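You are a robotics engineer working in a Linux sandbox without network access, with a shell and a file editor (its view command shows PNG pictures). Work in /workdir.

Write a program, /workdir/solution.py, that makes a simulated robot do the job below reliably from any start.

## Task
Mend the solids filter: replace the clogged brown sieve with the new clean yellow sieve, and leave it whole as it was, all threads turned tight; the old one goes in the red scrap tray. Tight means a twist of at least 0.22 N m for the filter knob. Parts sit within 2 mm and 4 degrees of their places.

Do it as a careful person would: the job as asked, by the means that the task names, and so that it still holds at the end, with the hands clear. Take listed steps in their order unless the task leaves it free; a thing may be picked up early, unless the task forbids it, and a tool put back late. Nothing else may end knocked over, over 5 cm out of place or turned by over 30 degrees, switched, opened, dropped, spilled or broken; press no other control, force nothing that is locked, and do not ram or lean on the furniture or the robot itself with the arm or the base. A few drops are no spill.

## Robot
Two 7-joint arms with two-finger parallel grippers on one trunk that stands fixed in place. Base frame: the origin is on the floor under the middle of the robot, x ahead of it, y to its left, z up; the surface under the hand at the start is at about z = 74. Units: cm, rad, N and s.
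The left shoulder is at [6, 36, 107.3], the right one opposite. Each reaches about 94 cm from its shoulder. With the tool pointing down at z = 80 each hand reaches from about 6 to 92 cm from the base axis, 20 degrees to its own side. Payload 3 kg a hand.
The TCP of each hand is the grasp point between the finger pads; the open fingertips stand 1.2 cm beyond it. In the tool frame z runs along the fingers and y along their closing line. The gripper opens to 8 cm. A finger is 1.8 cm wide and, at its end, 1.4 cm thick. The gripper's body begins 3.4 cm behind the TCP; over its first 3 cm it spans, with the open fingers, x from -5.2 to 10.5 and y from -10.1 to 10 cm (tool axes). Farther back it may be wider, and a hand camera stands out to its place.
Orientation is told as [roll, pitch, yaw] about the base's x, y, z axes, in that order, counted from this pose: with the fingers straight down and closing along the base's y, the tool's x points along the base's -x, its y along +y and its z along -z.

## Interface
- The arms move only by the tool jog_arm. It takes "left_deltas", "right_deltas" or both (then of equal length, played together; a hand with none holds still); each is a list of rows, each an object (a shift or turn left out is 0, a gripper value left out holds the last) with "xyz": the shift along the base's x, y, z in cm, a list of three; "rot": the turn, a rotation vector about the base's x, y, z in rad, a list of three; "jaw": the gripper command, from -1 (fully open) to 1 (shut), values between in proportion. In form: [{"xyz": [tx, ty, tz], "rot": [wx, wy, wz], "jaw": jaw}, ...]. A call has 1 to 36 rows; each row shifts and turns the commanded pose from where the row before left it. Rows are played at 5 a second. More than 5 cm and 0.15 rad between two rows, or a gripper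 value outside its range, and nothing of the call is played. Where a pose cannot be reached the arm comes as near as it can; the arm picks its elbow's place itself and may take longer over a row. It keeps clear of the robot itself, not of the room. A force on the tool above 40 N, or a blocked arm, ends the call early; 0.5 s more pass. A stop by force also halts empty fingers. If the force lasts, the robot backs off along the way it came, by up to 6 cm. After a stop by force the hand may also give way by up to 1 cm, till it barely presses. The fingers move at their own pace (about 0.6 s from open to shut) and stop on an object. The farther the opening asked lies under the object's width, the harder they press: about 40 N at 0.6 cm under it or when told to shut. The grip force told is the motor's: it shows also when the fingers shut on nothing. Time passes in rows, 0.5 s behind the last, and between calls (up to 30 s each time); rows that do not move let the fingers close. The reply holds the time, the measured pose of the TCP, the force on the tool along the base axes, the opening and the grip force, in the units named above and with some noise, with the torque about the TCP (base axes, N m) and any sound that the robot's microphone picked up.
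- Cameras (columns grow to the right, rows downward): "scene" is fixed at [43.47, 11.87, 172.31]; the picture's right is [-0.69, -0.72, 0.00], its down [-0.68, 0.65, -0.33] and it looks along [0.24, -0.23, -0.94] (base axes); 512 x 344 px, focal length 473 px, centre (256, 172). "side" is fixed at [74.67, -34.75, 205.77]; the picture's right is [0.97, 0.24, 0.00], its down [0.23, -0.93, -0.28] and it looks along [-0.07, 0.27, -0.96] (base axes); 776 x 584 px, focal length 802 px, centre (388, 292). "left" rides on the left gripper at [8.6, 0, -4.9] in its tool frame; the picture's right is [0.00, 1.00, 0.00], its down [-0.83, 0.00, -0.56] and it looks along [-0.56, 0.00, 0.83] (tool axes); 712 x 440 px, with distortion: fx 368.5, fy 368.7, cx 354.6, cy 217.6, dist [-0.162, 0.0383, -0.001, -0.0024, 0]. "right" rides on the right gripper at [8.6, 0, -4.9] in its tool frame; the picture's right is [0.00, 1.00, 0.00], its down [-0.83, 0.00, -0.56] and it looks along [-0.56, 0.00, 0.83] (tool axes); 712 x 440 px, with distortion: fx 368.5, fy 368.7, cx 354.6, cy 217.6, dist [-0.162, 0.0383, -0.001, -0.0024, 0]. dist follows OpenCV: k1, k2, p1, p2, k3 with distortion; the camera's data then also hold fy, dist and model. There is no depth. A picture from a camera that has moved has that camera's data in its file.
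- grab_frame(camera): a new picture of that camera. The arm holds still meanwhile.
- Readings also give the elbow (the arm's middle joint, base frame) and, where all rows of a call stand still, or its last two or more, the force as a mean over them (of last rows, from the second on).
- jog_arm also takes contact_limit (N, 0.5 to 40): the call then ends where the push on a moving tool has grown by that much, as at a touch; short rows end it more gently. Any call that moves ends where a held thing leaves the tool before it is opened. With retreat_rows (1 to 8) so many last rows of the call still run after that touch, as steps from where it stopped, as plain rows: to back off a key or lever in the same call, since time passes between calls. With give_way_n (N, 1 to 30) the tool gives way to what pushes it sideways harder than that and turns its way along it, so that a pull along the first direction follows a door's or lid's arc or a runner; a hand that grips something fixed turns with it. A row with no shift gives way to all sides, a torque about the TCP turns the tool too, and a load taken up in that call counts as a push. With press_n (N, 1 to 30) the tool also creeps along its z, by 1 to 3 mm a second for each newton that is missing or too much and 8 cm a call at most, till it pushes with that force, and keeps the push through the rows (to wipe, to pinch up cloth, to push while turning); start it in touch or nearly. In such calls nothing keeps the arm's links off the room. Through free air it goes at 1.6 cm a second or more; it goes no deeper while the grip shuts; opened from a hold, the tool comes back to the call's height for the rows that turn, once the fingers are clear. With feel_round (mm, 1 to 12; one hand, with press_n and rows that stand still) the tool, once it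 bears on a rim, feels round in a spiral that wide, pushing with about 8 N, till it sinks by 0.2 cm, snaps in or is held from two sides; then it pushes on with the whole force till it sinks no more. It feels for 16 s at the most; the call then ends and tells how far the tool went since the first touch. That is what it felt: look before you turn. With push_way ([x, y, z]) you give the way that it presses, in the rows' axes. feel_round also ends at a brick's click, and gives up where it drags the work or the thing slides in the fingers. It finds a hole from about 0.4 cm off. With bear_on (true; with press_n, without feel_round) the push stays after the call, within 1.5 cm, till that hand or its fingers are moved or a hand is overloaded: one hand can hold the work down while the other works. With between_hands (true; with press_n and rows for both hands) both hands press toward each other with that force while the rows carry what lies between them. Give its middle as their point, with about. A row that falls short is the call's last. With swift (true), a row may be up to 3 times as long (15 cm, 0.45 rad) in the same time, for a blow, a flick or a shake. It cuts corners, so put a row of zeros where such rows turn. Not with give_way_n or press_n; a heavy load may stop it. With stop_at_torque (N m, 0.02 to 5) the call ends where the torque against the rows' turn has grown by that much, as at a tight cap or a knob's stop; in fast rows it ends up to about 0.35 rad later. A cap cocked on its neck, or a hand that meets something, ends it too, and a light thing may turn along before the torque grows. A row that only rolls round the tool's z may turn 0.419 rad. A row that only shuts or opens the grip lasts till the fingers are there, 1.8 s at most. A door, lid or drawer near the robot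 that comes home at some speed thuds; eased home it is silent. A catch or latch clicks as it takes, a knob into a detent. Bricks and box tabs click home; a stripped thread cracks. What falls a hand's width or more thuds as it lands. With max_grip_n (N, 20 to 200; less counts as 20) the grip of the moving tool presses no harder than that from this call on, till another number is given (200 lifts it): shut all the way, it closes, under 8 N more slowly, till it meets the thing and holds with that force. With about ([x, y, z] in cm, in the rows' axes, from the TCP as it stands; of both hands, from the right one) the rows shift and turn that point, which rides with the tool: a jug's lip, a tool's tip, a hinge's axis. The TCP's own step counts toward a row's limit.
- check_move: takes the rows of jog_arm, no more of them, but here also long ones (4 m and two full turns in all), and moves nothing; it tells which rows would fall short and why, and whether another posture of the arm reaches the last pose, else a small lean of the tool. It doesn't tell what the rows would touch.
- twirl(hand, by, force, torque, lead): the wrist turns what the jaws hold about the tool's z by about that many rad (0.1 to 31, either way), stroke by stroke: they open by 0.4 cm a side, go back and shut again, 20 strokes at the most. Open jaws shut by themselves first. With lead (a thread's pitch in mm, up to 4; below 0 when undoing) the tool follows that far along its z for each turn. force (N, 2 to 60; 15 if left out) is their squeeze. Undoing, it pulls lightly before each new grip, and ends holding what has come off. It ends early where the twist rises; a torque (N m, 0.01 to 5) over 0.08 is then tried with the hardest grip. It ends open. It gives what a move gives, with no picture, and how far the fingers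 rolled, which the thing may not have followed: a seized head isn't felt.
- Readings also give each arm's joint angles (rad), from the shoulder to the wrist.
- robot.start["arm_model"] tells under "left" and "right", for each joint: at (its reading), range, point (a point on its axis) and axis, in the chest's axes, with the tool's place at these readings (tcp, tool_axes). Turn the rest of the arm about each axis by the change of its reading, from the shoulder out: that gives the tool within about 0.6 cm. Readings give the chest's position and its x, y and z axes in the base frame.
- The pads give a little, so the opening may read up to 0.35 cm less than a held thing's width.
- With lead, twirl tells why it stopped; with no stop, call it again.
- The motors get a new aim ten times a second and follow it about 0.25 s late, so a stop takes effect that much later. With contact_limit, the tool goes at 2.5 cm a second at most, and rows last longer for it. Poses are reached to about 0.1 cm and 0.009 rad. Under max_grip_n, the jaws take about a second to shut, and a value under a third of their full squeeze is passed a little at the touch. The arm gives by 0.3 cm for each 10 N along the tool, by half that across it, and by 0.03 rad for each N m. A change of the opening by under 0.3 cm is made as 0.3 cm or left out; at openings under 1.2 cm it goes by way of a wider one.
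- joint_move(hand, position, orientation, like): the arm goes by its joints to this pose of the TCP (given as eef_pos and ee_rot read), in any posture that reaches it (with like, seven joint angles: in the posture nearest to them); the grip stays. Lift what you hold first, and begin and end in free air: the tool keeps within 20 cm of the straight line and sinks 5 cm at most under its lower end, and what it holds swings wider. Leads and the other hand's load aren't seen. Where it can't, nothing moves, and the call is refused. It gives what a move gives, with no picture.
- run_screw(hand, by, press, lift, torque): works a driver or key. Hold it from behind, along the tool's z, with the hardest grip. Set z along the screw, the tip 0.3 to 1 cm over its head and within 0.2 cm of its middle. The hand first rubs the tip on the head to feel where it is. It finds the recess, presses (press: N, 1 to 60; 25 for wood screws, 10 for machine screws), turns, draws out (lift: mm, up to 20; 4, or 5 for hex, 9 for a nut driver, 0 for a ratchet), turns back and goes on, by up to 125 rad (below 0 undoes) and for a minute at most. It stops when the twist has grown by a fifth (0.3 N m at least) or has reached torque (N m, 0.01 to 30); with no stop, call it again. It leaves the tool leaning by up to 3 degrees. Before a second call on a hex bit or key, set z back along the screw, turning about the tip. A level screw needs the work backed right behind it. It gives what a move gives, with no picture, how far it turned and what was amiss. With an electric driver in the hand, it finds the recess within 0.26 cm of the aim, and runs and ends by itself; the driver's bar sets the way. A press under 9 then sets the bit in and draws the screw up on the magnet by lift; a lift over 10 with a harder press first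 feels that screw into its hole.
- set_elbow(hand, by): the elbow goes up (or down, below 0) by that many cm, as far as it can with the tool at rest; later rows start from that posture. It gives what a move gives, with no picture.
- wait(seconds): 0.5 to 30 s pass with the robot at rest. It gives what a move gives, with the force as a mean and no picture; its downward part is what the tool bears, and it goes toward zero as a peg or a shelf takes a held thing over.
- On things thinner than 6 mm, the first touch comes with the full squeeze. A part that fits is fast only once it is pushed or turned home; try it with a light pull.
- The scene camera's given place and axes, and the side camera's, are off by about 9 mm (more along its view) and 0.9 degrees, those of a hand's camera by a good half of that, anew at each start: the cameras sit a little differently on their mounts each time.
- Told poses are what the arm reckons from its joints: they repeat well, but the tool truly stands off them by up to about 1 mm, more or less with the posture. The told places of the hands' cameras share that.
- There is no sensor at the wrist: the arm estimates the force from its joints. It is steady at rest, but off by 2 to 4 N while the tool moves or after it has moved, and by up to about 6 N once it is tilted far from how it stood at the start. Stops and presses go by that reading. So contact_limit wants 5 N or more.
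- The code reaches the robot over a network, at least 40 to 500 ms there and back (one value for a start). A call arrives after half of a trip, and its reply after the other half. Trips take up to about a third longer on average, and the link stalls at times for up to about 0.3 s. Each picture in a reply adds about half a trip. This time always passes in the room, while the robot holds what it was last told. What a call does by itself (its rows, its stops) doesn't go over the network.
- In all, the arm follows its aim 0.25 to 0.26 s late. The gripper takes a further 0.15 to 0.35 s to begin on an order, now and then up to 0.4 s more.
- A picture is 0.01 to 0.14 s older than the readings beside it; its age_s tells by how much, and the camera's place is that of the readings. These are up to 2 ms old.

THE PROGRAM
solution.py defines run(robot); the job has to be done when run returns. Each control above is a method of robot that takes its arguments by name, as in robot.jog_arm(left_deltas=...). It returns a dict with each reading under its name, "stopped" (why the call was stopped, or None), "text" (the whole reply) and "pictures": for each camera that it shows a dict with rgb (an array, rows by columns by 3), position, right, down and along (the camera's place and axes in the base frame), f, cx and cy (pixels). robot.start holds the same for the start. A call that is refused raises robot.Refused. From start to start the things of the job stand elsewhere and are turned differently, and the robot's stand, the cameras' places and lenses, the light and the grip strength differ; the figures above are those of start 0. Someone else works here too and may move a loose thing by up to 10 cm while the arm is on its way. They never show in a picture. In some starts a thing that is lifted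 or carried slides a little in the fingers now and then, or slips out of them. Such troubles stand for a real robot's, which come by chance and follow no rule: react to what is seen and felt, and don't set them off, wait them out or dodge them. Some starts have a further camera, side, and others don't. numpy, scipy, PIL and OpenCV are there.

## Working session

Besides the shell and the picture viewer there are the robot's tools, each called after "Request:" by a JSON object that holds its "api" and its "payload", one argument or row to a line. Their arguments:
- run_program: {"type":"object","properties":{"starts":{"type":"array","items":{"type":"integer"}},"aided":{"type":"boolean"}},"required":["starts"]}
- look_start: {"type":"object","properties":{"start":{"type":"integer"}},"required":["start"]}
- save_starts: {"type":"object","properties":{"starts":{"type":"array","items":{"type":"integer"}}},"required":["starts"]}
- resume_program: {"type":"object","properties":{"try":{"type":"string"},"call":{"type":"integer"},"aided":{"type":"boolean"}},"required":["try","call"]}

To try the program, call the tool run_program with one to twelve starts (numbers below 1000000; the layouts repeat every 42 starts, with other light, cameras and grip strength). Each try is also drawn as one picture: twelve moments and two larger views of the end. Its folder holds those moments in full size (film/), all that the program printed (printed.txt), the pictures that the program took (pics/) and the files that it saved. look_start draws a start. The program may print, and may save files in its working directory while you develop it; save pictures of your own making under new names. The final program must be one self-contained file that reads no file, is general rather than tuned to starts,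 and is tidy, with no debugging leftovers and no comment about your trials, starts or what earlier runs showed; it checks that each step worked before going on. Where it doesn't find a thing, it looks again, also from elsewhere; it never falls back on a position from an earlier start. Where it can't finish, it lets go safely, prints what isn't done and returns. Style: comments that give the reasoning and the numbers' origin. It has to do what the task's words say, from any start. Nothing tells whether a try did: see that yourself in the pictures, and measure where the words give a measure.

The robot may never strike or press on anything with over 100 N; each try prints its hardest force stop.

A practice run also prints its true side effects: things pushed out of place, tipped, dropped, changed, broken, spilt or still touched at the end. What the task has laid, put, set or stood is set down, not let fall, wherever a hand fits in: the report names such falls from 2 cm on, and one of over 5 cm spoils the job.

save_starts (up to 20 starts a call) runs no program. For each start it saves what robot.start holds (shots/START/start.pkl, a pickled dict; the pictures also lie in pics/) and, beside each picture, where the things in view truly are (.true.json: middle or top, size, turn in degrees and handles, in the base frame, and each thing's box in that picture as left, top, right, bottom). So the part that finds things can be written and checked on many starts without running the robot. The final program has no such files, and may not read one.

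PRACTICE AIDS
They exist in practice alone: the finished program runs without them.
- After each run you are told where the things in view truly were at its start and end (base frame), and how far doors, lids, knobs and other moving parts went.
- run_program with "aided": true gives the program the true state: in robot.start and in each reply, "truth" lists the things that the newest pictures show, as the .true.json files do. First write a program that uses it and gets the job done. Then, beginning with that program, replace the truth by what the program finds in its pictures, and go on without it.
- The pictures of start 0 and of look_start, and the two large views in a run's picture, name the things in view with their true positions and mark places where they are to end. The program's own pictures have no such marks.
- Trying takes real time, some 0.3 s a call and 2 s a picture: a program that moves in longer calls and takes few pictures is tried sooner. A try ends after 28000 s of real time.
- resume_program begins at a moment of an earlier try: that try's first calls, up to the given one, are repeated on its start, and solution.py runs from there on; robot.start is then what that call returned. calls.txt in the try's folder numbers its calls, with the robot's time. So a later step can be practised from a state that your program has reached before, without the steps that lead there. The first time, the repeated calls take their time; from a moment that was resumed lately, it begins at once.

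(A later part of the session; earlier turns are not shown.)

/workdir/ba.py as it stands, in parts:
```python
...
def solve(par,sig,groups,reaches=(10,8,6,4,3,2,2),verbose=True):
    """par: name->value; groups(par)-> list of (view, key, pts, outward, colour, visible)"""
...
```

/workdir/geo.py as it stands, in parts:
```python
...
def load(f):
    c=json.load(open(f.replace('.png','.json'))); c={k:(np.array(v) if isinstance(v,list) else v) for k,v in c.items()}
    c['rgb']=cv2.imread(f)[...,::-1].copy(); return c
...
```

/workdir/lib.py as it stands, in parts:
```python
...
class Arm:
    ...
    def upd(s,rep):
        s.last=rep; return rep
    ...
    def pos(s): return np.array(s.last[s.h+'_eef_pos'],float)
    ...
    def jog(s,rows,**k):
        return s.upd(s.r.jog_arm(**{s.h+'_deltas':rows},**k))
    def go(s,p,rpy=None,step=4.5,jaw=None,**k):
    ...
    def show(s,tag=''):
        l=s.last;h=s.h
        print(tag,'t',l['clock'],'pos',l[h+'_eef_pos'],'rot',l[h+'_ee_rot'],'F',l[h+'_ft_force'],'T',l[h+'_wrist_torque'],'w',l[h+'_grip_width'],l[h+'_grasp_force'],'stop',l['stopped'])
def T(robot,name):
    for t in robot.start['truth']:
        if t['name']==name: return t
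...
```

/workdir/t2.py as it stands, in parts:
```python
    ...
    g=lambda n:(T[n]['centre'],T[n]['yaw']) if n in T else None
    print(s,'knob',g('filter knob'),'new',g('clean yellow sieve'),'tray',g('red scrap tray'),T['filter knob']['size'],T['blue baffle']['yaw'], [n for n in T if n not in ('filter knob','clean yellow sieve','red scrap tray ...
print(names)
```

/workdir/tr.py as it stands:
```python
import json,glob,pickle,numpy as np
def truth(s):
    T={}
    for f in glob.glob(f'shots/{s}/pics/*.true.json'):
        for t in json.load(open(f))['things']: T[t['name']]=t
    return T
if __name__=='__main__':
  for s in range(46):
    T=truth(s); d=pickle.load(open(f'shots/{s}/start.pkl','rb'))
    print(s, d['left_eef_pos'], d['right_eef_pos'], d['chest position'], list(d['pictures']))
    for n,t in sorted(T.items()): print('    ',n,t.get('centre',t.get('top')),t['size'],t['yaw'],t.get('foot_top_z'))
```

```bash
mkdir -p /workdir/src && cd /workdir/src && cat > a_vision.py <<'E'
"""Change the sieve of the solids filter.

The filter is a stack on a threaded rod: sieve, baffle, lid, knob. It is taken
apart from the top, the brown sieve is set into the scrap tray, the yellow one
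goes onto the rod, and the stack is built up again and screwed tight.

Everything is found in the hand cameras' pictures by fitting the edges of the
parts. Lengths are in cm, angles in rad, forces in N.
"""
import math
from collections import namedtuple

import cv2
import numpy as np
from scipy.spatial.transform import Rotation

UP = np.array([0.0, 0.0, 1.0])


class Unfinished(Exception):
    """The job cannot be carried on."""


# --------------------------------------------------------------------- poses

def turn(vector):
    return Rotation.from_rotvec(vector).as_matrix()


def turn_vector(matrix):
    return Rotation.from_matrix(matrix).as_rotvec()


def wrap(angle, period=2 * math.pi):
    return (angle + period / 2) % period - period / 2


def apart(a, b):
    """Distance as seen from above."""
    return math.hypot(a[0] - b[0], a[1] - b[1])


class Pose:
    """A place p and the axes R of a thing; called, it carries points along."""

    def __init__(self, p, R=np.eye(3)):
        self.p, self.R = np.array(p, float), R

    def __call__(self, points):
        return points @ self.R.T + self.p

    def __matmul__(self, other):
        return Pose(self(other.p), self.R @ other.R)

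    def inverse(self):
        return Pose(-self.p @ self.R, self.R.T)

    def nudged(self, step):
        return Pose(self.p + step[:3], turn(step[3:]) @ self.R)

    @property
    def yaw(self):
        return math.atan2(self.R[1, 0] - self.R[0, 1], self.R[0, 0] + self.R[1, 1])

    @property
    def tilt(self):
        return math.acos(min(1.0, self.R[2, 2]))


def upright(p, yaw=0.0):
    return Pose(p, turn(yaw * UP))


# -------------------------------------------------------------------- shapes
# An edge has a hue: the mix of red, green and blue that is stronger on its
# inner side than on its outer one. Bare metal mirrors its surroundings, so its
# edges may go either way.

LIGHT = np.array([1.0, 1.0, 1.0]) / 3
DARK = -LIGHT
YELLOW = np.array([0.5, 0.5, -1.0])
BROWN = np.array([0.0, 1.0, -1.0])
BLUE = np.array([-1.0, 0.0, 1.0])
CYAN = np.array([0.0, 0.5, 0.5])
RED = np.array([1.0, -0.5, -0.5])
EITHER = np.zeros(3)

# Some edges only stand out on the side that faces the camera, or away from it.
NEAR, FAR, ALL = 1, -1, 0


def ring(radius, z, hue, side=ALL, lobes=0, depth=0.0):
    """Points, tangents, outward normals, hues and sides of a level circle."""
    count = 96 if lobes else int(np.clip(24 * radius, 18, 72))
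    angle = np.arange(count) * 2 * math.pi / count
    out = np.stack([np.cos(angle), np.sin(angle), np.zeros(count)], 1)
    r = (radius + depth * np.cos(lobes * angle))[:, None]
    along = np.cross(UP, out) - out * (depth * lobes * np.sin(lobes * angle))[:, None] / r
    return out * r + z * UP, along, out, np.tile(hue, (count, 1)), np.full(count, side)


def bar(start, end, out, hue, side=ALL, count=8):
    """The same for a straight edge."""
    along = np.subtract(end, start) / math.dist(start, end)
    rows = [np.tile(np.asarray(v, float), (count, 1)) for v in (along, out, hue)]
    return np.linspace(start, end, count), *rows, np.full(count, side)


def copies(edge, *matrices):
    """A straight edge, turned or mirrored by each of the matrices."""
    return [(*(v @ m.T for v in edge[:3]), *edge[3:]) for m in matrices]


class Shape:
    """The edges of a thing, with its foot at the origin.

    solids are tubes (inner radius, outer radius, bottom, top) that hide what
    lies behind them; period is the turn after which it looks the same again.
    """

    def __init__(self, name, edges, solids=(), period=0.0):
        self.name, self.solids, self.period = name, solids, period
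        self.at, self.along, self.out, self.hue, self.side = map(np.concatenate, zip(*edges))

    def seen_from(self, eye):
        """Which edge points show from a place given in the shape's own axes."""
        sight = eye - self.at
        shown = self.side * np.sum(sight * self.out, 1) >= 0
        sight /= np.linalg.norm(sight, axis=1, keepdims=True)
        ray = self.at[:, None] + sight[:, None] * np.arange(0.15, 12, 0.1)[:, None]
        r, z = np.hypot(ray[..., 0], ray[..., 1]), ray[..., 2]
        for inner, outer, bottom, top in self.solids:
            shown &= ~((r > inner) & (r < outer) & (z > bottom) & (z < top)).any(1)
        return shown


# The sizes below were measured on the parts, in close views from several sides.
ROD_TOP = 12.5  # above the filter's foot
QUARTERS = [turn(k * math.pi / 2 * UP) for k in range(4)]
BOWL_SOLIDS = [(4.4, 4.8, 0, 8.35), (0, 0.5, 0, ROD_TOP)]
BOWL_RIM = ring(5.02, 8.38, DARK, FAR)
THROUGH_LID = [BOWL_RIM, ring(5.16, 8.5, LIGHT, NEAR), ring(3.08, 7.5, -BLUE),
               ring(1.48, 9.77, -BLUE, NEAR)]
BOSS_SOLID = (0, 1.45, 9.8, 11.17)


def knob_outline(foot):
    return [ring(1.93, foot + 1.6, DARK, FAR, 12, 0.048),
            ring(1.93, foot + 0.59, DARK, NEAR, 12, 0.048)]


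def sieve(name, hue, outside):
    return Shape(name,
                 [ring(3.99, 2.62, outside), ring(3.67, 2.62, -hue), ring(1.09, 4.8, hue),
                  ring(0.43, 4.8, -hue), ring(3.98, 0.14, outside, NEAR)],
                 [(3.72, 3.96, 0, 2.58), (0.5, 1.06, 0, 4.77)])


# The open bowl shows its rim with the black sealing ring in it.
OPEN_BOWL = Shape('open bowl',
                  [BOWL_RIM, ring(4.8, 8.53, DARK, NEAR), ring(4.55, 8.53, LIGHT),
                   ring(4.28, 8.38, DARK)], BOWL_SOLIDS)
LIDDED_BOWL = Shape('bowl with its lid', THROUGH_LID + [ring(1.48, 11.2, EITHER)],
                    BOWL_SOLIDS + [BOSS_SOLID])
WHOLE_FILTER = Shape('filter', THROUGH_LID + knob_outline(11.19),
                     BOWL_SOLIDS + [BOSS_SOLID, (0, 1.85, 11.85, 12.76)], math.pi / 6)
KNOB = Shape('knob', knob_outline(0) + [ring(0.41, 1.6, DARK)],
             [(0.5, 1.7, 0.62, 1.57)], math.pi / 6)
LID = Shape('lid',
            [ring(5.16, 1.5, CYAN, FAR), ring(5.16, 0.67, CYAN, NEAR), ring(1.475, 3.3, EITHER),
             ring(1.475, 1.85, EITHER, NEAR), ring(0.44, 3.3, DARK)],
            [(0.5, 1.45, 1.88, 3.27)])
BAFFLE = Shape('baffle',
               [ring(4.08, 0.29, BLUE, FAR), ring(4.08, 0.22, BLUE, NEAR), ring(3.08, 0.26, -BLUE),
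                ring(1.18, 1.8, CYAN), ring(0.435, 1.8, -CYAN)]
               + copies(bar((1.5, 0.4, 0.26), (2.8, 0.4, 0.26), (0, 1, 0), BLUE), *QUARTERS)
               + copies(bar((1.5, -0.4, 0.26), (2.8, -0.4, 0.26), (0, -1, 0), BLUE), *QUARTERS),
               [(0.5, 1.15, 0, 1.77)], math.pi / 2)
NEW_SIEVE = sieve('yellow sieve', YELLOW, YELLOW)
OLD_SIEVE = sieve('brown sieve', LIGHT, EITHER)
TRAY = Shape('scrap tray',
             [edge for z, side in ((2.9, FAR), (0.3, NEAR)) for edge in
              copies(bar((6.5, -6, z), (6.5, 6, z), (1, 0, 0), RED, side, 20), *QUARTERS[::2])
              + copies(bar((-5, 7.5, z), (5, 7.5, z), (0, 1, 0), RED, side, 20), *QUARTERS[::2])],
             period=math.pi)

BOTH_FINGERS = np.eye(3), np.diag([1.0, -1.0, 1.0])


def pads(opening):
    """The outline of the dark finger pads that faces the camera, in tool axes."""
    y = opening / 2
    edges = [bar((0.85, y + 0.3, 0.958), (0.85, y + 0.85, 0.958), (0, 0, 1), DARK),
             bar((0.87, y + 0.945, 0.9), (0.9, y + 0.941, -0.3), (0, 1, 0), DARK),
             bar((0.6, y + 0.818, -0.6), (-0.6, y + 0.818, -0.6), (0, 1, 0), DARK),
             bar((-0.9, y + 0.3, -0.557), (-0.9, y + 0.8, -0.557), (-1, 0, 0), DARK)]
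    return Shape('pads', [copy for edge in edges for copy in copies(edge, *BOTH_FINGERS)])


def finger_blocks(opening):
    """Corners of blocks that enclose the fingers: pad, shank and root."""
    outlines = [[(-0.1, 1.3), (1.5, 1.3), (1.5, -0.75), (-0.1, -0.75)],
                [(0.7, -0.3), (1.5, -0.3), (2.8, -2.4), (1.2, -2.4)],
                [(0.0, -2.4), (2.8, -2.4), (2.8, -3.4), (0.0, -3.4)]]
    return [np.array([(x, opening / 2 + y, z) for x in (-1.05, 1.05) for y, z in outline]) @ mirror
            for outline in outlines for mirror in BOTH_FINGERS]


# -------------------------------------------------------------------- seeing

class View:
    """A hand camera's picture, with where the tool was when it was taken."""

    def __init__(self, picture, tool, opening, mount):
        self.lens = picture
        self.rgb = cv2.GaussianBlur(np.asarray(picture['rgb'], np.float32), (0, 0), 0.8)
        self.tool, self.opening, self.mount = tool, opening, mount
        self.blocks = [tool(block) for block in finger_blocks(opening)]

    @property
    def camera(self):
        return self.tool @ self.mount

    def project(self, points, mount=None):
        camera = self.tool @ (mount or self.mount)
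        local = (points - camera.p) @ camera.R
        depth = np.maximum(local[..., 2], 0.1)
        x, y = local[..., 0] / depth, local[..., 1] / depth
        k1, k2, p1, p2, k3 = self.lens['dist']
        r2 = x * x + y * y
        radial = 1 + r2 * (k1 + r2 * (k2 + r2 * k3))
        u = x * radial + 2 * p1 * x * y + p2 * (r2 + 2 * x * x)
        v = y * radial + 2 * p2 * x * y + p1 * (r2 + 2 * y * y)
        return np.stack([self.lens['f'] * u + self.lens['cx'],
                         self.lens['fy'] * v + self.lens['cy']], -1)

    def clear_pixels(self, fingers=False):
        """Where the room is seen: off the border, the fingers and what they hold."""
        clear = np.ones(self.rgb.shape[:2], np.uint8)
        for block in [] if fingers else self.blocks:
            corners = np.clip(self.project(block), -1e4, 1e4).astype(np.int32)
            cv2.fillConvexPoly(clear, cv2.convexHull(corners), 0)
        return cv2.erode(clear, np.ones((7, 7)), borderValue=0) > 0

    def outline(self, points, along, out):
        """Pixels of edge points, and the outward normals there."""
        pixel = self.project(points)
        normal = (self.project(points + 0.02 * along) - pixel)[..., ::-1] * (1, -1)
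        outward = np.sum((self.project(points + 0.02 * out) - pixel) * normal, -1, keepdims=True)
        length = np.linalg.norm(normal, axis=-1, keepdims=True) + 1e-9
        return pixel, normal * np.sign(outward) / length


def pick_pixels(image, pixel):
    u = np.clip(pixel[..., 0] + 0.5, 0, image.shape[1] - 1).astype(int)
    v = np.clip(pixel[..., 1] + 0.5, 0, image.shape[0] - 1).astype(int)
    return image[v, u]


def grid(centre, radius, step):
    """Level places within a radius of the centre."""
    line = np.arange(-radius, radius + step / 2, step)
    offsets = np.array([(x, y, 0) for x in line for y in line])
    return offsets[np.linalg.norm(offsets, axis=1) <= radius] + centre


def scan(view, shape, places, turns, step):
    """Score from -1 to 1 of the shape in each turn (rows) and place (columns).

    An edge point counts where the picture changes across it in the right hue
    and direction. Faint and strong edges count alike from about 8 grey levels
    on, so that a strong foreign edge cannot outweigh a whole faint outline.
    """
    eye = view.camera.p
    pixels_per_step = step * view.lens['f'] / np.linalg.norm(places.mean(0) - eye)
    blur = max(1.0, 0.45 * pixels_per_step)
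    smooth = cv2.GaussianBlur(view.rgb, (0, 0), blur)
    slope = np.stack(np.gradient(smooth, axis=(1, 0)), 2) * 2.5 * blur
    clear = view.clear_pixels(shape.name == 'pads')
    some = slice(None, None, 1 + len(shape.at) // 130)
    either = ~shape.hue[some].any(1)
    hue = np.where(either[:, None], LIGHT, shape.hue[some])
    scores = []
    for R in turns:
        at, along, out = (v[some] @ R.T for v in (shape.at, shape.along, shape.out))
        for chunk in np.array_split(places, 1 + len(places) // 500):
            points = chunk[:, None] + at
            facing = shape.side[some] * np.sum((eye - points) * out, -1) >= 0
            pixel, normal = view.outline(points, along, out)
            change = np.einsum('mnac,nc->mna', pick_pixels(slope, pixel), hue)
            agree = -np.sum(change * normal, -1) / np.sqrt(np.sum(change ** 2, -1) + 16)
            agree = np.where(either, np.abs(agree), agree) ** 3
            seen = facing & pick_pixels(clear, pixel)
            scores.append((agree * seen).sum(1) / np.maximum(seen.sum(1), 0.6 * facing.sum(1)))
    return np.concatenate(scores).reshape(len(turns), -1)


Match = namedtuple('Match', 'points pixel normal weight')


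def match_edges(view, shape, pose, reach):
    """For each edge point that shows, the picture's best edge within reach pixels."""
    points = pose(shape.at)
    pixel, normal = view.outline(points, shape.along @ pose.R.T, shape.out @ pose.R.T)
    shown = shape.seen_from(pose.inverse()(view.camera.p))
    shown &= pick_pixels(view.clear_pixels(shape.name == 'pads'), pixel)
    points, pixel, normal, hue = points[shown], pixel[shown], normal[shown], shape.hue[shown]
    if not shown.any():
        return Match(points, pixel, normal, np.zeros(0))

    # Colour profiles across the edge in half pixels, each five pixels broad.
    steps = np.arange(-reach - 1, reach + 1.1, 0.5)
    profile = 0
    for aside in range(-2, 3):
        middle = pixel + aside * normal[:, ::-1] * (1, -1)
        where = (middle[:, None] + steps[:, None] * normal[:, None]).astype(np.float32)
        profile = profile + cv2.remap(view.rgb, where, None, cv2.INTER_LINEAR,
                                      borderMode=cv2.BORDER_REPLICATE) / 5
    jump, steps = profile[:, :-4] - profile[:, 4:], steps[2:-2]
    strength = np.where(hue.any(1)[:, None], np.einsum('nsc,nc->ns', jump, hue),
                        np.linalg.norm(jump, axis=2) / math.sqrt(3))

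    # The peak, preferring near ones, refined by a parabola through three samples.
    peak = np.argmax(strength * np.exp(-0.25 * (steps / reach) ** 2), 1)
    inner = np.clip(peak, 1, len(steps) - 2)
    before, top, after = (strength[np.arange(len(peak)), inner + k] for k in (-1, 0, 1))
    bend = np.minimum(before - 2 * top + after, -1e-6)
    offset = steps[inner] + 0.5 * np.clip((before - after) / (2 * bend), -1, 1)
    # Grain makes steps of up to 3 grey levels; from 13 on an edge is beyond doubt.
    weight = np.where(peak == inner, np.clip((top - 3) / 10, 0, 1), 0)
    return Match(points, pixel + offset[:, None] * normal, normal, weight)


Fit = namedtuple('Fit', 'pose support')


def fit(views, shape, pose, spread, reaches=(6, 4, 3, 2, 2), mount_spread=None):
    """Move the shape onto the edges in the views (robust least squares).

    spread is how far each of the three shifts and three turns may be off
    beforehand. With mount_spread, the camera's seat on the hand is fitted
    along, held also by the finger pads, and is left in the views. The support
    is the share of edge points that end within a pixel of a real edge.
    """
    mount = views[0].mount
    spread = np.concatenate([spread, np.zeros(6) if mount_spread is None else mount_spread])
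    free = np.flatnonzero(spread)
    state = np.zeros(12)
    for reach in reaches:
        now = pose.nudged(state[:6])
        terms = [(view, match_edges(view, shape, now, reach), True) for view in views]
        if mount_spread is not None:
            terms += [(view, match_edges(view, pads(view.opening), view.tool, reach), False)
                      for view in views]
        weight = np.concatenate([found.weight for _, found, _ in terms])

        def misses(x):
            shift, seat = pose.nudged(x[:6]) @ now.inverse(), mount.nudged(x[6:])
            return np.concatenate([
                np.sum((view.project(shift(found.points) if moves else found.points, seat)
                        - found.pixel) * found.normal, 1) for view, found, moves in terms])

        for _ in range(3):
            miss = misses(state)
            slope = np.stack([misses(state + 1e-4 * np.eye(12)[k]) - miss for k in free], 1) / 1e-4
            weighted = slope.T * weight ** 2 / (1 + (4 * miss / reach) ** 2)
            prior = spread[free] ** -2.0
            state[free] -= np.linalg.solve(weighted @ slope + np.diag(prior),
                                           weighted @ miss + prior * state[free])
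        if mount_spread is not None:
            for view in views:
                view.mount = mount.nudged(state[6:])
    good = (np.abs(misses(state)) < 1) & (weight > 0.1)
    return Fit(pose.nudged(state[:6]), good.sum() / max(len(good), 0.25 * len(shape.at)))


def search(view, shape, centre, radius, slack=0.15):
    """The best fit of the shape standing upright within a radius of the centre.

    slack is how far the height of its foot may differ from the centre's.
    """
    step = 0.5 if shape is TRAY else 0.3 if radius > 15 else 0.2
    places = grid(centre, radius, step)
    yaws = np.arange(0, shape.period or 1, min(shape.period / 6, 0.1) or 1)
    turns = [turn(yaw * UP) for yaw in yaws]
    # Only the tray's outline changes much with its turn.
    scores = scan(view, shape, places, turns if shape is TRAY else turns[:1], step).max(0)
    spread = 1, 1, slack, 0, 0, 0.2 * bool(shape.period)
    best = Fit(Pose(centre), 0.0)
    for _ in range(3):
        place = places[np.argmax(scores)]
        scores[np.linalg.norm(places - place, axis=1) < 1.0] = -1
        yaw = yaws[np.argmax(scan(view, shape, place[None], turns, step))]
        found = fit([view], shape, upright(place, yaw), spread)
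        best = max(best, found, key=lambda f: f.support)
    return best


def seat_by_pads(view):
    """Shift the view's camera, by up to 1.4 cm, to where it sees the pads as it does."""
    shape = pads(view.opening)
    shifts = np.concatenate([grid(z * UP, 1.4, 0.12) for z in np.arange(-1.4, 1.5, 0.14)])
    scores = scan(view, shape, view.tool(-shifts), [view.tool.R], 0.12)[0]
    return shifts, scores
E
cd /workdir && cat > t10.py <<'E'
import sys,pickle,time
exec(open('src/a_vision.py').read())
from tr import truth
np.set_printoptions(precision=2,suppress=True,linewidth=200)
R0=np.diag([-1.,1,-1])
def sview(d,h):
    tool=Pose(d[h+'_eef_pos'],Rotation.from_euler('xyz',d[h+'_ee_rot']).as_matrix()@R0); c=d['pictures'][h]
    cam=Pose(c['position'],Rotation.from_matrix(np.stack([c['right'],c['down'],c['along']],1)).as_matrix())
    return View(c,tool,d[h+'_grip_width'],tool.inverse()@cam)
if __name__=='__main__':
  for s in map(int,sys.argv[1:]):
    d=pickle.load(open(f'shots/{s}/start.pkl','rb')); T=truth(s)
    for h in ('left','right'):
        v=sview(d,h); t0=time.time()
        sh,sc=seat_by_pads(v); k=np.argmax(sc); v.mount=v.mount.nudged([*sh[k],0,0,0])
        out=f'{s} {h[0]} pad {sh[k]} {sc[k]:.2f} {sc[np.linalg.norm(sh-sh[k],axis=1)>.6].max():.2f} t{time.time()-t0:.1f}'
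        for shape,name,c,r in((WHOLE_FILTER,'filter knob',[68,0,75],26),(NEW_SIEVE,'clean yellow sieve',[68,20,75],28),(TRAY,'red scrap tray',[68,-26,75],16)):
            t0=time.time(); f=search(v,shape,np.array(c,float),r,1.0); t=T.get(name,{}).get('centre',[0,0,0])
            out+=f' | {f.pose.p-[t[0],t[1],75]} {f.support:.2f} t{time.time()-t0:.1f}'
        print(out,flush=True)
E
export OMP_NUM_THREADS=1 OPENBLAS_NUM_THREADS=1; python3 --version; python3 t10.py 0 1 2 3 4 5
```

```text
Python 3.13.15
0 l pad [-0.32 -0.08  0.56] 0.97 0.70 t0.3 | [ 0.21 -0.29 -0.25] 0.71 t1.2 | [ 0.06 -0.08 -0.11] 0.77 t1.2 | [ 0.35 -0.89 -0.36] 0.78 t3.9
0 r pad [ 0.52  0.28 -0.98] 0.96 0.63 t0.3 | [ 0.1  -0.08 -0.61] 0.89 t1.2 | [-0.1  -0.48 -0.25] 0.72 t1.1 | [-0.28 -0.39  0.04] 0.75 t3.9
1 l pad [0.64 0.04 0.  ] 0.94 0.62 t0.3 | [-0.24 -0.12 -0.19] 0.77 t1.2 | [-0.25  0.14  0.  ] 0.93 t1.1 | [20.36 -0.03  0.  ] 0.40 t3.3
1 r pad [ 0.88  0.16 -0.28] 0.95 0.69 t0.3 | [ 0.14 -0.11 -0.44] 0.91 t1.1 | [ 0.02 -0.18 -0.41] 0.77 t1.0 | [-0.11 -0.36  0.07] 0.81 t3.5
2 l pad [-0.32 -0.56  0.28] 0.95 0.67 t0.4 | [ 0.01 -0.21 -0.43] 0.86 t1.1 | [ 0.2   0.04 -0.16] 0.66 t1.0 | [ 0.44 -1.15 -1.22] 0.95 t3.9
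2 r pad [ 0.04  0.16 -1.4 ] 0.86 0.59 t0.3 | [ 0.15  0.17 -0.15] 0.64 t1.3 | [-0.32 -0.26  0.3 ] 0.70 t0.9 | [ 0.22  0.13 -0.11] 0.94 t3.6
3 l pad [-0.44  0.28  0.  ] 0.94 0.63 t0.2 | [ 0.17 -0.32 -0.15] 0.84 t1.0 | [ 0.2  -0.09  0.08] 0.71 t0.9 | [ 0.17 -0.63 -0.28] 1.00 t3.4
3 r pad [ 0.28 -0.2   0.  ] 0.96 0.67 t0.2 | [ 0.03  0.1  -0.35] 0.83 t1.0 | [-0.24 -0.13 -0.04] 0.77 t0.9 | [-0.18 -0.08 -0.02] 0.93 t3.5
4 l pad [ 0.76  0.16 -0.56] 0.96 0.62 t0.2 | [ 0.17 -0.05 -0.05] 0.74 t1.1 | [0.09 0.06 0.19] 0.73 t1.1 | [ 0.43 -0.43 -0.2 ] 1.00 t3.4
4 r pad [-0.44  0.4   0.28] 0.92 0.62 t0.3 | [-12.03 -19.99   0.14] 0.22 t1.3 | [-0.07  0.47 -0.76] 0.65 t1.0 | [-0.13 -0.04 -0.07] 0.86 t3.7
5 l pad [-0.32  0.4   0.14] 0.95 0.64 t0.3 | [ 0.01  0.03 -0.6 ] 0.90 t1.1 | [-0.09  0.22 -0.32] 0.72 t1.0 | [ 0.21 -0.5  -1.05] 1.00 t3.5
5 r pad [-1.04  0.04  0.84] 0.92 0.63 t0.2 | [ 0.29  0.23 -0.21] 0.82 t1.2 | [0.21 0.09 0.12] 0.20 t1.0 | [ 0.07  0.06 -0.04] 0.75 t3.9
```

```bash
cd /workdir && sed -i 's/grid(z \* UP, 1.4, 0.12) for z in np.arange(-1.4, 1.5, 0.14)/grid(z * UP, 1.8, 0.12) for z in np.arange(-2.2, 2.3, 0.14)/' src/a_vision.py && export OMP_NUM_THREADS=1 OPENBLAS_NUM_THREADS=1; (python3 t10.py $(seq 6 25) > /tmp/o1 & python3 t10.py 2 $(seq 26 45) > /tmp/o2; wait); cat /tmp/o1 /tmp/o2 | sed 's/ t[0-9.]*//g'
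```

```text
6 l pad [ 0.48  0.24 -0.52] 0.96 0.69 | [ 0.04 -0.12 -0.23] 0.87 | [ 0.17  0.13 -0.14] 1.00 | [-0.27 -0.05 -0.03] 0.50
6 r pad [-0.6  -0.6   0.46] 0.96 0.72 | [21.86  8.17  0.01] 0.18 | [11.72 -7.52 -0.1 ] 0.18 | [-0.23 -0.31 -0.13] 1.00
7 l pad [-0.48 -0.    0.32] 0.97 0.59 | [ 0.11 -0.28 -0.22] 0.84 | [-0.06 -0.07 -0.15] 0.95 | [ 0.09 -0.56 -0.16] 0.65
7 r pad [ 0.36 -0.48  0.32] 0.96 0.66 | [ 0.18  0.26 -0.22] 0.76 | [-0.01  0.21  0.01] 0.23 | [ 0.08  0.1  -0.1 ] 0.89
8 l pad [-0.12 -0.    0.04] 0.94 0.68 | [-0.04 -0.26  0.55] 0.45 | [ 0.2  -0.37  0.23] 0.72 | [ 0.27 -0.54  0.79] 0.96
8 r pad [-0.36 -0.12  0.46] 0.97 0.64 | [-0.25  0.54 -0.16] 0.73 | [-0.56  0.8  -0.07] 0.69 | [-0.04  0.41 -0.04] 0.97
9 l pad [-0.12  0.12  0.04] 0.98 0.68 | [ 0.32 -0.18 -0.23] 0.85 | [ 0.13 -0.08 -0.07] 0.76 | [ 0.6  -0.77 -0.4 ] 0.99
9 r pad [ 0.12 -0.24  0.6 ] 0.97 0.75 | [ 0.38  0.09 -0.31] 0.87 | [ 0.14 -0.56  0.31] 0.72 | [ 0.28 -0.19  0.07] 0.75
10 l pad [-0.36  0.12  0.18] 0.96 0.68 | [ 0.38 -0.23 -0.33] 0.73 | [ 0.35 -0.02 -0.16] 0.67 | [ 4.4  -0.09  0.11] 0.35
10 r pad [-0.12 -0.12  0.18] 0.96 0.70 | [-0.06  0.14 -0.48] 0.74 | [-0.07  0.31 -0.51] 0.72 | [-0.39 -0.06 -0.21] 0.91
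11 l pad [ 0.36  0.36 -0.38] 0.95 0.66 | [-0.21 -0.5  -0.15] 0.77 | [-0.41 -0.32  0.01] 0.97 | [14.42 10.51 -0.19] 0.22
11 r pad [ 0.24  0.12 -0.8 ] 0.97 0.70 | [-0.22  0.31 -0.4 ] 0.90 | [-0.59  0.04  0.17] 0.87 | [ 1.22 -0.37 -2.55] 0.90
12 l pad [ 1.32 -0.   -1.08] 0.97 0.66 | [-0.4  -0.39  0.01] 0.86 | [-0.21 -0.29 -0.15] 0.89 | [ 0.55 -1.18  0.06] 0.23
12 r pad [0.12 0.36 0.46] 0.97 0.70 | [ 0.24  0.2  -0.1 ] 0.84 | [  2.76 -17.13  -0.24] 0.17 | [ 0.68 -0.97 -0.9 ] 0.68
13 l pad [-0.12 -0.    0.18] 0.97 0.70 | [-0.01 -0.28 -0.2 ] 0.85 | [-0.22 -0.08 -0.17] 0.76 | [ 0.33 -1.03 -0.53] 0.87
13 r pad [-0.24 -0.48  0.6 ] 0.93 0.61 | [-0.06  0.12 -0.42] 0.88 | [  2.21 -24.08  -0.51] 0.15 | [ 0.28 -0.19 -0.1 ] 1.00
14 l pad [ 0.72 -0.12 -0.8 ] 0.94 0.65 | [-20.05  20.12   0.58] 0.27 | [-0.44 -0.16 -0.12] 0.72 | [ 0.03 -1.1  -0.73] 0.94
14 r pad [-0.36  0.48  0.18] 0.93 0.63 | [-18.9    7.8    0.64] 0.23 | [-0.05 -0.12 -0.09] 0.73 | [-0.02 -0.07 -0.07] 0.86
15 l pad [-0.24 -0.24  0.32] 0.96 0.64 | [ 0.08 -0.23 -0.25] 0.81 | [ 0.01 -0.04 -0.14] 0.78 | [ 0.16 -0.82 -0.44] 0.80
15 r pad [-0.72 -0.6   0.88] 0.96 0.66 | [ 0.29 -0.2  -0.3 ] 0.76 | [ 0.43 -0.07 -0.36] 0.71 | [-0.03 -0.3  -0.1 ] 1.00
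16 l pad [-0.24 -0.24  0.32] 0.93 0.66 | [ 0.02 -0.32 -0.06] 0.85 | [-0.15 -0.21 -0.09] 0.97 | [ 0.24 -0.94 -0.17] 0.65
16 r pad [-0.24  0.36  0.88] 0.95 0.63 | [ 0.38  0.12 -0.01] 0.84 | [ 0.52  0.47 -0.15] 0.81 | [0.24 0.03 0.07] 0.91
17 l pad [ 0.6   0.48 -0.1 ] 0.97 0.67 | [ 0.21 -0.42 -0.46] 0.87 | [ 0.2  -0.09 -0.21] 0.68 | [ 0.32 -3.3  -0.73] 0.91
17 r pad [ 0.48 -0.24  0.18] 0.93 0.68 | [ 0.07 -0.01 -0.63] 0.88 | [-0.36 -0.15 -0.6 ] 0.69 | [ 0.02 -0.28 -0.17] 0.84
18 l pad [ 0.12 -0.12  0.32] 0.98 0.67 | [-0.12 -0.4  -0.41] 0.83 | [-0.33 -0.24 -0.3 ] 0.82 | [-0.01 -1.05 -0.69] 1.00
18 r pad [-0.6   0.72  0.6 ] 0.90 0.56 | [ 0.2  -0.27 -0.31] 0.69 | [ 0.62 -0.09 -0.48] 0.63 | [-0.23 -0.37 -0.04] 0.88
19 l pad [-0.12 -0.24  0.04] 0.93 0.60 | [-10.58 -13.61   0.21] 0.28 | [0.41 0.   0.02] 0.71 | [ 0.54 -0.89 -0.34] 0.99
19 r pad [0.36 0.12 0.74] 0.97 0.73 | [ 0.05  0.22 -0.44] 0.75 | [  4.42 -20.42   0.01] 0.11 | [ 0.02 -0.05 -0.15] 0.96
20 l pad [-0.48 -0.6   0.04] 0.96 0.66 | [ 0.26 -0.08 -0.17] 0.85 | [ 0.09 -0.   -0.16] 0.96 | [ 0.56 -0.62 -0.37] 0.92
20 r pad [-0.48 -0.12  0.74] 0.96 0.70 | [ 0.17  0.09 -0.27] 0.88 | [42.17 -4.26  0.16] 0.18 | [ 0.32 -0.11 -0.01] 0.86
21 l pad [-0.   -0.36  1.02] 0.84 0.68 | [-0.15 -0.27 -0.35] 0.87 | [-0.17 -0.06 -0.21] 0.82 | [-1.52  0.74 -0.01] 0.72
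21 r pad [-0.   -0.24  0.88] 0.93 0.67 | [-0.03  0.18 -0.32] 0.87 | [-0.45  0.05 -0.22] 0.72 | [0.12 0.04 0.05] 0.93
22 l pad [0.12 0.36 0.6 ] 0.96 0.68 | [ 0.28 -0.57  0.12] 0.82 | [ 0.23 -0.43 -0.07] 0.68 | [ 0.61 -1.46 -0.05] 0.65
22 r pad [-0.24  0.6   0.18] 0.97 0.65 | [0.23 0.05 0.01] 0.74 | [0.37 0.26 0.04] 0.68 | [ 0.1  -0.04  0.18] 0.96
23 l pad [ 0.36  0.24 -0.38] 0.93 0.65 | [-0.08 -0.37 -0.38] 0.86 | [ 0.09 -0.06  0.05] 0.71 | [-0.09 -1.05 -0.8 ] 0.95
23 r pad [-0.48 -0.48  0.32] 0.95 0.63 | [ 0.23 -0.19 -0.47] 0.84 | [ 0.31 -0.09 -0.57] 0.66 | [-0.06 -0.37 -0.04] 0.82
24 l pad [-0.48  0.48  0.88] 0.96 0.63 | [ 0.52 -0.05 -0.32] 0.79 | [ 0.11  0.17 -0.18] 0.69 | [-0.47  0.82 -0.09] 0.70
24 r pad [-0.24 -0.36  0.04] 0.90 0.62 | [ 0.27 -0.07 -0.1 ] 0.70 | [ 0.23 -0.34  0.33] 0.67 | [ 0.   -0.12 -0.05] 0.90
25 l pad [ 0.12 -0.6  -0.66] 0.98 0.69 | [ 0.05 -0.21 -0.47] 0.79 | [ 0.01 -0.02 -0.39] 0.69 | [ 0.1  -0.77 -0.61] 0.85
25 r pad [-0.   -0.36  0.32] 0.97 0.65 | [-0.04  0.02 -0.51] 0.67 | [-0.45 -0.25 -0.38] 0.68 | [-0.11 -0.22 -0.13] 0.96
2 l pad [-0.36 -0.48  0.32] 0.91 0.67 | [ 0.09 -0.16 -0.51] 0.88 | [ 0.23  0.12 -0.19] 0.65 | [ 0.47 -1.06 -1.25] 0.95
2 r pad [ 0.12  0.12 -1.5 ] 0.95 0.69 | [ 0.06  0.12 -0.04] 0.69 | [-0.37 -0.25  0.36] 0.70 | [ 0.14  0.09 -0.01] 0.94
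26 l pad [ 0.6   0.12 -0.24] 0.95 0.66 | [-0.02 -0.36 -0.16] 0.78 | [ 0.04 -0.1   0.07] 0.99 | [-0.42 -0.26  0.01] 0.72
26 r pad [-0.12 -0.72 -0.1 ] 0.97 0.62 | [ 0.02  0.14 -0.26] 0.88 | [ 14.07 -24.37  -0.84] 0.15 | [ 0.19 -0.06  0.03] 0.76
27 l pad [-0.84  0.6   0.18] 0.92 0.63 | [ 0.01 -0.05 -0.25] 0.42 | [-0.17 -0.   -0.22] 0.89 | [ 0.4  -0.73 -0.53] 1.00
27 r pad [ 0.24 -0.36  0.6 ] 0.97 0.66 | [-0.15  0.42 -0.06] 0.76 | [ 13.11 -15.47   0.07] 0.11 | [0.   0.29 0.03] 0.95
28 l pad [ 0.48 -0.12 -0.52] 0.93 0.64 | [ 0.08 -0.38  0.06] 0.75 | [ 0.26 -0.35 -0.27] 0.67 | [ 0.46 -1.06  0.03] 0.97
28 r pad [0.24 0.12 0.04] 0.98 0.70 | [ 0.19  0.14 -0.18] 0.76 | [ 0.01  0.07 -0.04] 0.25 | [ 0.13 -0.02 -0.03] 0.90
29 l pad [-0.36  0.24  0.74] 0.95 0.63 | [ 0.17 -0.3  -0.3 ] 0.86 | [ 0.06 -0.08 -0.14] 0.77 | [ 0.43 -1.04 -0.64] 0.90
29 r pad [ 0.12 -0.    0.88] 0.96 0.64 | [ 0.13  0.11 -0.03] 0.69 | [0.02 0.12 0.06] 0.71 | [0.04 0.03 0.1 ] 0.97
30 l pad [-0.12 -0.    0.04] 0.97 0.67 | [ 0.1  -0.37  0.1 ] 0.83 | [ 0.17 -0.26 -0.08] 0.77 | [ 0.15 -0.98  0.07] 0.75
30 r pad [-0.12 -0.48 -0.1 ] 0.95 0.66 | [-0.01  0.24 -0.1 ] 0.82 | [ 9.14 -9.75 -0.28] 0.15 | [1.65 0.05 0.1 ] 0.70
31 l pad [ 0.12 -0.36 -0.38] 0.96 0.60 | [-0.08 -0.31 -0.46] 0.89 | [-0.17 -0.1  -0.28] 0.75 | [-0.26 -0.55 -0.34] 0.68
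31 r pad [-0.48  0.24  0.32] 0.96 0.62 | [ 0.21  0.22 -0.09] 0.87 | [ 0.22  0.48 -0.01] 0.71 | [0.25 0.13 0.05] 0.94
32 l pad [-0.96 -0.36  0.18] 0.95 0.63 | [ 0.39 -0.17 -0.47] 0.88 | [-0.12  0.11 -0.25] 0.73 | [0.47 0.01 0.02] 0.55
32 r pad [-0.    0.24 -0.24] 0.95 0.68 | [ 0.1   0.08 -0.09] 0.90 | [-0.08 -0.11  0.26] 0.70 | [ 0.33 -0.01  0.01] 0.78
33 l pad [-0.12  0.12 -0.38] 0.96 0.59 | [ 0.44 -0.11 -0.11] 0.84 | [ 0.1  -0.13 -0.23] 0.90 | [ 0.94 -0.65 -0.23] 1.00
33 r pad [-0.12  0.36  0.6 ] 0.93 0.66 | [-0.03  0.1  -0.37] 0.87 | [-0.4  -0.18 -0.04] 0.96 | [-0.03 -0.03 -0.14] 0.81
34 l pad [-0.   -0.12  0.04] 0.98 0.68 | [-0.03 -0.32 -0.36] 0.79 | [ 0.12 -0.17 -0.53] 0.63 | [ 0.13 -0.96 -0.52] 0.95
34 r pad [-0.6   0.6   0.32] 0.96 0.65 | [ 0.33 -0.3  -0.52] 0.66 | [-0.13 -1.13  0.06] 0.64 | [-0.04 -0.47 -0.19] 0.91
35 l pad [ 0.96  0.24 -1.36] 0.96 0.68 | [ 0.01 -0.18 -0.23] 0.90 | [-0.11  0.02 -0.24] 0.82 | [ 0.11 -0.69 -0.33] 1.00
35 r pad [ 0.36 -0.12 -0.1 ] 0.94 0.69 | [ 0.    0.49 -0.29] 0.84 | [-0.33  0.64  0.13] 0.18 | [ 1.59 -0.18 -2.47] 0.91
36 l pad [ 0.36 -0.36 -0.52] 0.98 0.68 | [ 0.22 -0.34 -0.01] 0.81 | [ 0.47 -0.14  0.  ] 0.73 | [ 0.36 -0.82 -0.22] 0.96
36 r pad [-0.12 -0.24  0.46] 0.93 0.67 | [0.82 0.49 0.2 ] 0.87 | [0.74 0.62 0.57] 0.68 | [1.12 0.4  0.25] 0.93
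37 l pad [-0.24 -0.48  0.18] 0.98 0.69 | [-0.26 -0.59 -0.34] 0.79 | [-0.04 -0.49 -0.4 ] 0.68 | [ 75.49 -31.52  -0.73] 0.93
37 r pad [-0.12  0.12  0.88] 0.97 0.66 | [-0.09  0.3  -0.37] 0.80 | [ 0.17  0.89 -0.43] 0.58 | [ 75.62 -29.84  -0.68] 0.94
38 l pad [ 0.12 -0.12 -0.24] 0.97 0.70 | [-0.   -0.32 -0.18] 0.77 | [-0.01 -0.05 -0.16] 0.98 | [-3.58  8.01 -0.  ] 0.33
38 r pad [-0.84 -0.24  0.6 ] 0.97 0.67 | [-0.18  0.25 -0.11] 0.80 | [16.62 -8.39 -0.25] 0.14 | [-0.18  0.01  0.09] 0.80
39 l pad [ 0.36  0.24 -0.94] 0.91 0.61 | [-0.19 -0.31  0.02] 0.72 | [-0.05 -0.33 -0.16] 0.74 | [ 0.46 -1.52 -0.59] 0.98
39 r pad [-0.6   0.36  0.04] 0.96 0.65 | [ 0.15  0.04 -0.61] 0.85 | [-0.17 -0.12 -0.51] 0.72 | [-0.12 -0.18  0.01] 0.94
40 l pad [0.12 0.12 0.04] 0.96 0.69 | [ 0.15 -0.28 -0.24] 0.91 | [ 0.14 -0.05 -0.08] 0.86 | [ 0.28 -0.74 -0.45] 0.89
40 r pad [0.48 0.36 0.18] 0.93 0.62 | [ 0.18 -0.3  -0.6 ] 0.89 | [ 0.17 -0.24 -0.74] 0.75 | [-0.12 -0.49 -0.06] 1.00
41 l pad [-0.   -0.   -1.08] 0.97 0.69 | [ 0.26 -0.31 -0.19] 0.89 | [ 0.06 -0.19 -0.18] 0.72 | [ 0.43 -0.77 -0.14] 0.94
41 r pad [-0.72  0.12 -0.24] 0.98 0.68 | [ 0.21 -0.02 -0.27] 0.77 | [-0.14 -0.68  0.3 ] 0.70 | [-0.1  -0.15 -0.16] 0.93
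42 l pad [ 0.84  0.36 -1.08] 0.96 0.64 | [ 0.01 -0.21 -0.07] 0.88 | [-0.16 -0.11 -0.14] 0.97 | [ 0.1  -0.62 -0.04] 0.40
42 r pad [-0.    0.36  0.18] 0.93 0.62 | [ 0.16 -0.1  -0.44] 0.87 | [ 0.02 -0.3  -0.34] 0.74 | [ 0.02 -0.32 -0.04] 0.89
43 l pad [-0.6  -0.24  0.6 ] 0.97 0.62 | [-0.19 -0.16 -0.18] 0.83 | [ 11.91 -22.5   -0.45] 0.15 | [17.8   3.44 -0.02] 0.25
43 r pad [-0.12 -0.6   0.32] 0.96 0.64 | [-0.09  0.24 -0.12] 0.80 | [ 8.75 -4.82  0.16] 0.18 | [-0.06  0.06 -0.01] 1.00
44 l pad [-0.   -0.36  0.32] 0.95 0.68 | [ 0.57  0.34 -0.19] 0.67 | [0.07 0.45 0.31] 0.68 | [ 76.81 -25.21  -0.71] 0.96
44 r pad [ 0.36 -0.72 -0.38] 0.97 0.70 | [-0.37  0.24 -0.53] 0.79 | [-0.42  0.74 -0.71] 0.63 | [ 75.21 -24.86  -0.34] 0.84
45 l pad [0.48 0.12 0.04] 0.94 0.67 | [ 0.43 -0.11 -0.03] 0.79 | [ 0.22  0.01 -0.03] 0.83 | [ 0.77 -0.52 -0.08] 0.65
45 r pad [-0.6   0.24  0.46] 0.93 0.59 | [-13.9    4.16   0.  ] 0.30 | [-0.36  0.08 -0.1 ] 0.74 | [0.   0.06 0.15] 0.99
```

```bash
cd /workdir && cat > body.py <<'E'
def run(robot):
    R=Arm(robot,'right'); L=Arm(robot,'left')
    for rows in ([{'xyz':[5,0,-5]}],[{'xyz':[60,20,-20]}],[{'rot':[0,0,-2.5]}],[{'xyz':[-5,0,0]},{'xyz':[60,20,-20]},{'xyz':[-50,0,0]}]):
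        r=robot.check_move(right_deltas=rows); print({k:v for k,v in r.items() if 'left' not in k and 'right_' not in k})
    L.go([30,32,110]); L.show('parked')
    for tgt in ([78.1,-1.5,92],[78.1,-1.5,88.5+1],[60,-10,80]):
        tgt=np.array(tgt); R.go([tgt[0],tgt[1],max(R.pos[2],94)],[0,0,0]); R.go(tgt,[0,0,0])
        for i in range(4):
            print(i,'err',(R.pos-tgt).round(2),R.last['right_ee_rot'],R.last['right_ft_force'])
            R.upd(robot.wait(seconds=.5)); print('   wait',(R.pos-tgt).round(2),R.last['right_ee_rot'],R.last['right_ft_force'])
            R.go(tgt,[0,0,0])
        R.jog([{'xyz':[0,0,-.1]}]*5); print('down .5',(R.pos-tgt).round(2),R.last['right_ee_rot'],R.last['right_ft_force'])
        R.upd(robot.wait(seconds=3)); print('   wait',(R.pos-tgt).round(2),R.last['right_ee_rot'],R.last['right_ft_force'])
        for d in (.03,.03,.03,-.03,-.03,-.03):
            R.jog([{'xyz':[d,d,0]}]); print('tiny',d,(R.pos-tgt).round(2),R.last['right_ee_rot'])
    R.go([78,-20,95]); r=R.go([100,-20,110]); print(r['text']); R.show()
    r=R.jog([{'xyz':[-3,0,0]}]); print(r['text'])
    r=R.jog([{'xyz':[-3,0,0]}]); print(r['text'])
E
cat lib.py body.py > solution.py
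```

```text
(no output)
```

Request:
{"api": "run_program", "payload": {
  "starts": [2],
  "aided": true
}}

```text
start 2: the program ran to its end; ended at 68 s after 63 calls; force stops 0; side effects: none; picture: runs/010_start2/film.png
truly, at the start (base frame, cm): clean yellow sieve middle [75.7, 30.2, 77.4], turned -90.0 degrees; blue baffle middle [78.1, -1.5, 83.1], turned -90.0 degrees; clear filter lid middle [78.1, -1.5, 84.5], turned -90.0 degrees; filter knob middle [78.1, -1.5, 87.0], turned -90.0 degrees; clogged brown sieve middle [78.1, -1.5, 79.8], turned -90.0 degrees; filter scrap top [75.6, -25.0, 75.4], turned -90.0 degrees; red scrap tray middle [75.6, -25.0, 76.5], turned -90.0 degrees; solids filter bowl middle [78.1, -1.5, 81.2], turned -90.0 degrees; work board middle [81.1, -1.5, 74.8], turned -90.0 degrees
truly, at the end (base frame, cm): clean yellow sieve middle [75.7, 30.2, 77.4], turned -90.0 degrees; blue baffle middle [78.1, -1.5, 83.1], turned -90.0 degrees; clear filter lid middle [78.1, -1.5, 84.5], turned -90.0 degrees; filter knob middle [78.1, -1.5, 87.0], turned -90.0 degrees; clogged brown sieve middle [78.1, -1.5, 79.8], turned -90.0 degrees; filter scrap top [75.6, -25.0, 75.4], turned -90.0 degrees; red scrap tray middle [75.6, -25.0, 76.5], turned -90.0 degrees; solids filter bowl middle [78.1, -1.5, 81.2], turned -90.0 degrees; work board middle [81.1, -1.5, 74.8], turned -90.0 degrees; leaflet middle [108.1, -1.5, 87.3], turned -90.0 degrees
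[0.0, 0.0, -0.002]
left_ft_force: [0.6, -0.5, -0.2]
left_wrist_torque: [0.08, 0.08, 0.12]
left_grip_width: 8.0
left_grasp_force: 0.0
left_joint angles: [0.208, -1.07, -0.033, 2.826, -0.03, 1.386, 0.197]
left_elbow: [-17.21, 41.18, 129.7]
right_eef_pos: [84.05, -20.02, 99.19]
right_ee_rot: [-0.002, -0.004, 0.0]
right_ft_force: [-0.1, 0.7, 0.7]
right_wrist_torque: [0.1, -0.09, 0.17]
right_grip_width: 8.0
right_grasp_force: 0.1
right_joint angles: [0.192, 1.131, 0.037, 0.482, -0.037, 1.525, 0.208]
right_elbow: [37.5, -29.6, 113.3]
right hand out of reach, approached as far as the arm can: row 2 (row 2: the arm is stretched; short by 1.5 cm and 0.0 rad)
right joints allow a turn about the tool's z of: [1.92, -3.84]
chest position: [-0.0, -0.0, 107.29]
chest axes: [[1.0, 0.0, 0.0], [0.0, 1.0, 0.0], [0.0, 0.0, 1.0]]
 t 65.8 pos [84.05, -20.02, 99.19] rot [-0.002, -0.004, 0.0] F [-0.1, 0.7, 0.7] T [0.1, -0.09, 0.17] w 8.0 0.1 stop None
clock: 66.9
left_eef_pos: [29.99, 31.99, 110.04]
left_ee_rot: [0.0, 0.002, -0.002]
left_ft_force: [0.3, 0.0, 1.2]
left_wrist_torque: [0.11, 0.09, 0.08]
left_grip_width: 8.0
left_grasp_force: 0.1
left_joint angles: [0.208, -1.07, -0.033, 2.826, -0.03, 1.388, 0.197]
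left_elbow: [-17.21, 41.18, 129.7]
right_eef_pos: [81.09, -20.03, 99.18]
right_ee_rot: [-0.002, -0.002, 0.0]
right_ft_force: [-0.2, -0.3, -1.1]
right_wrist_torque: [0.22, -0.07, 0.07]
right_grip_width: 8.0
right_grasp_force: 0.2
right_joint angles: [0.209, 0.822, 0.002, 1.033, -0.003, 1.285, 0.211]
right_elbow: [34.11, -30.0, 122.8]
right joints allow a turn about the tool's z of: [1.92, -4.014]
chest position: [0.01, -0.0, 107.29]
chest axes: [[1.0, -0.0001, -0.0001], [0.0001, 1.0, 0.0], [0.0001, 0.0, 1.0]]
clock: 67.8
left_eef_pos: [29.98, 32.0, 110.04]
left_ee_rot: [0.0, 0.0, 0.0]
left_ft_force: [-0.8, -0.4, 1.3]
left_wrist_torque: [0.13, -0.06, 0.09]
left_grip_width: 8.0
left_grasp_force: 0.0
left_joint angles: [0.208, -1.07, -0.035, 2.826, -0.03, 1.386, 0.197]
left_elbow: [-17.21, 41.18, 129.7]
right_eef_pos: [78.05, -19.95, 99.21]
right_ee_rot: [-0.002, -0.004, 0.0]
right_ft_force: [-0.4, 0.1, -0.5]
right_wrist_torque: [0.04, 0.02, -0.01]
right_grip_width: 8.0
right_grasp_force: 0.0
right_joint angles: [0.216, 0.681, 0.003, 1.278, -0.005, 1.183, 0.222]
right_elbow: [31.7, -30.29, 126.71]
right joints allow a turn about the tool's z of: [2.094, -4.189]
chest position: [-0.01, 0.01, 107.29]
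chest axes: [[1.0, -0.0001, 0.0], [0.0001, 1.0, -0.0001], [0.0, 0.0001, 1.0]]
```

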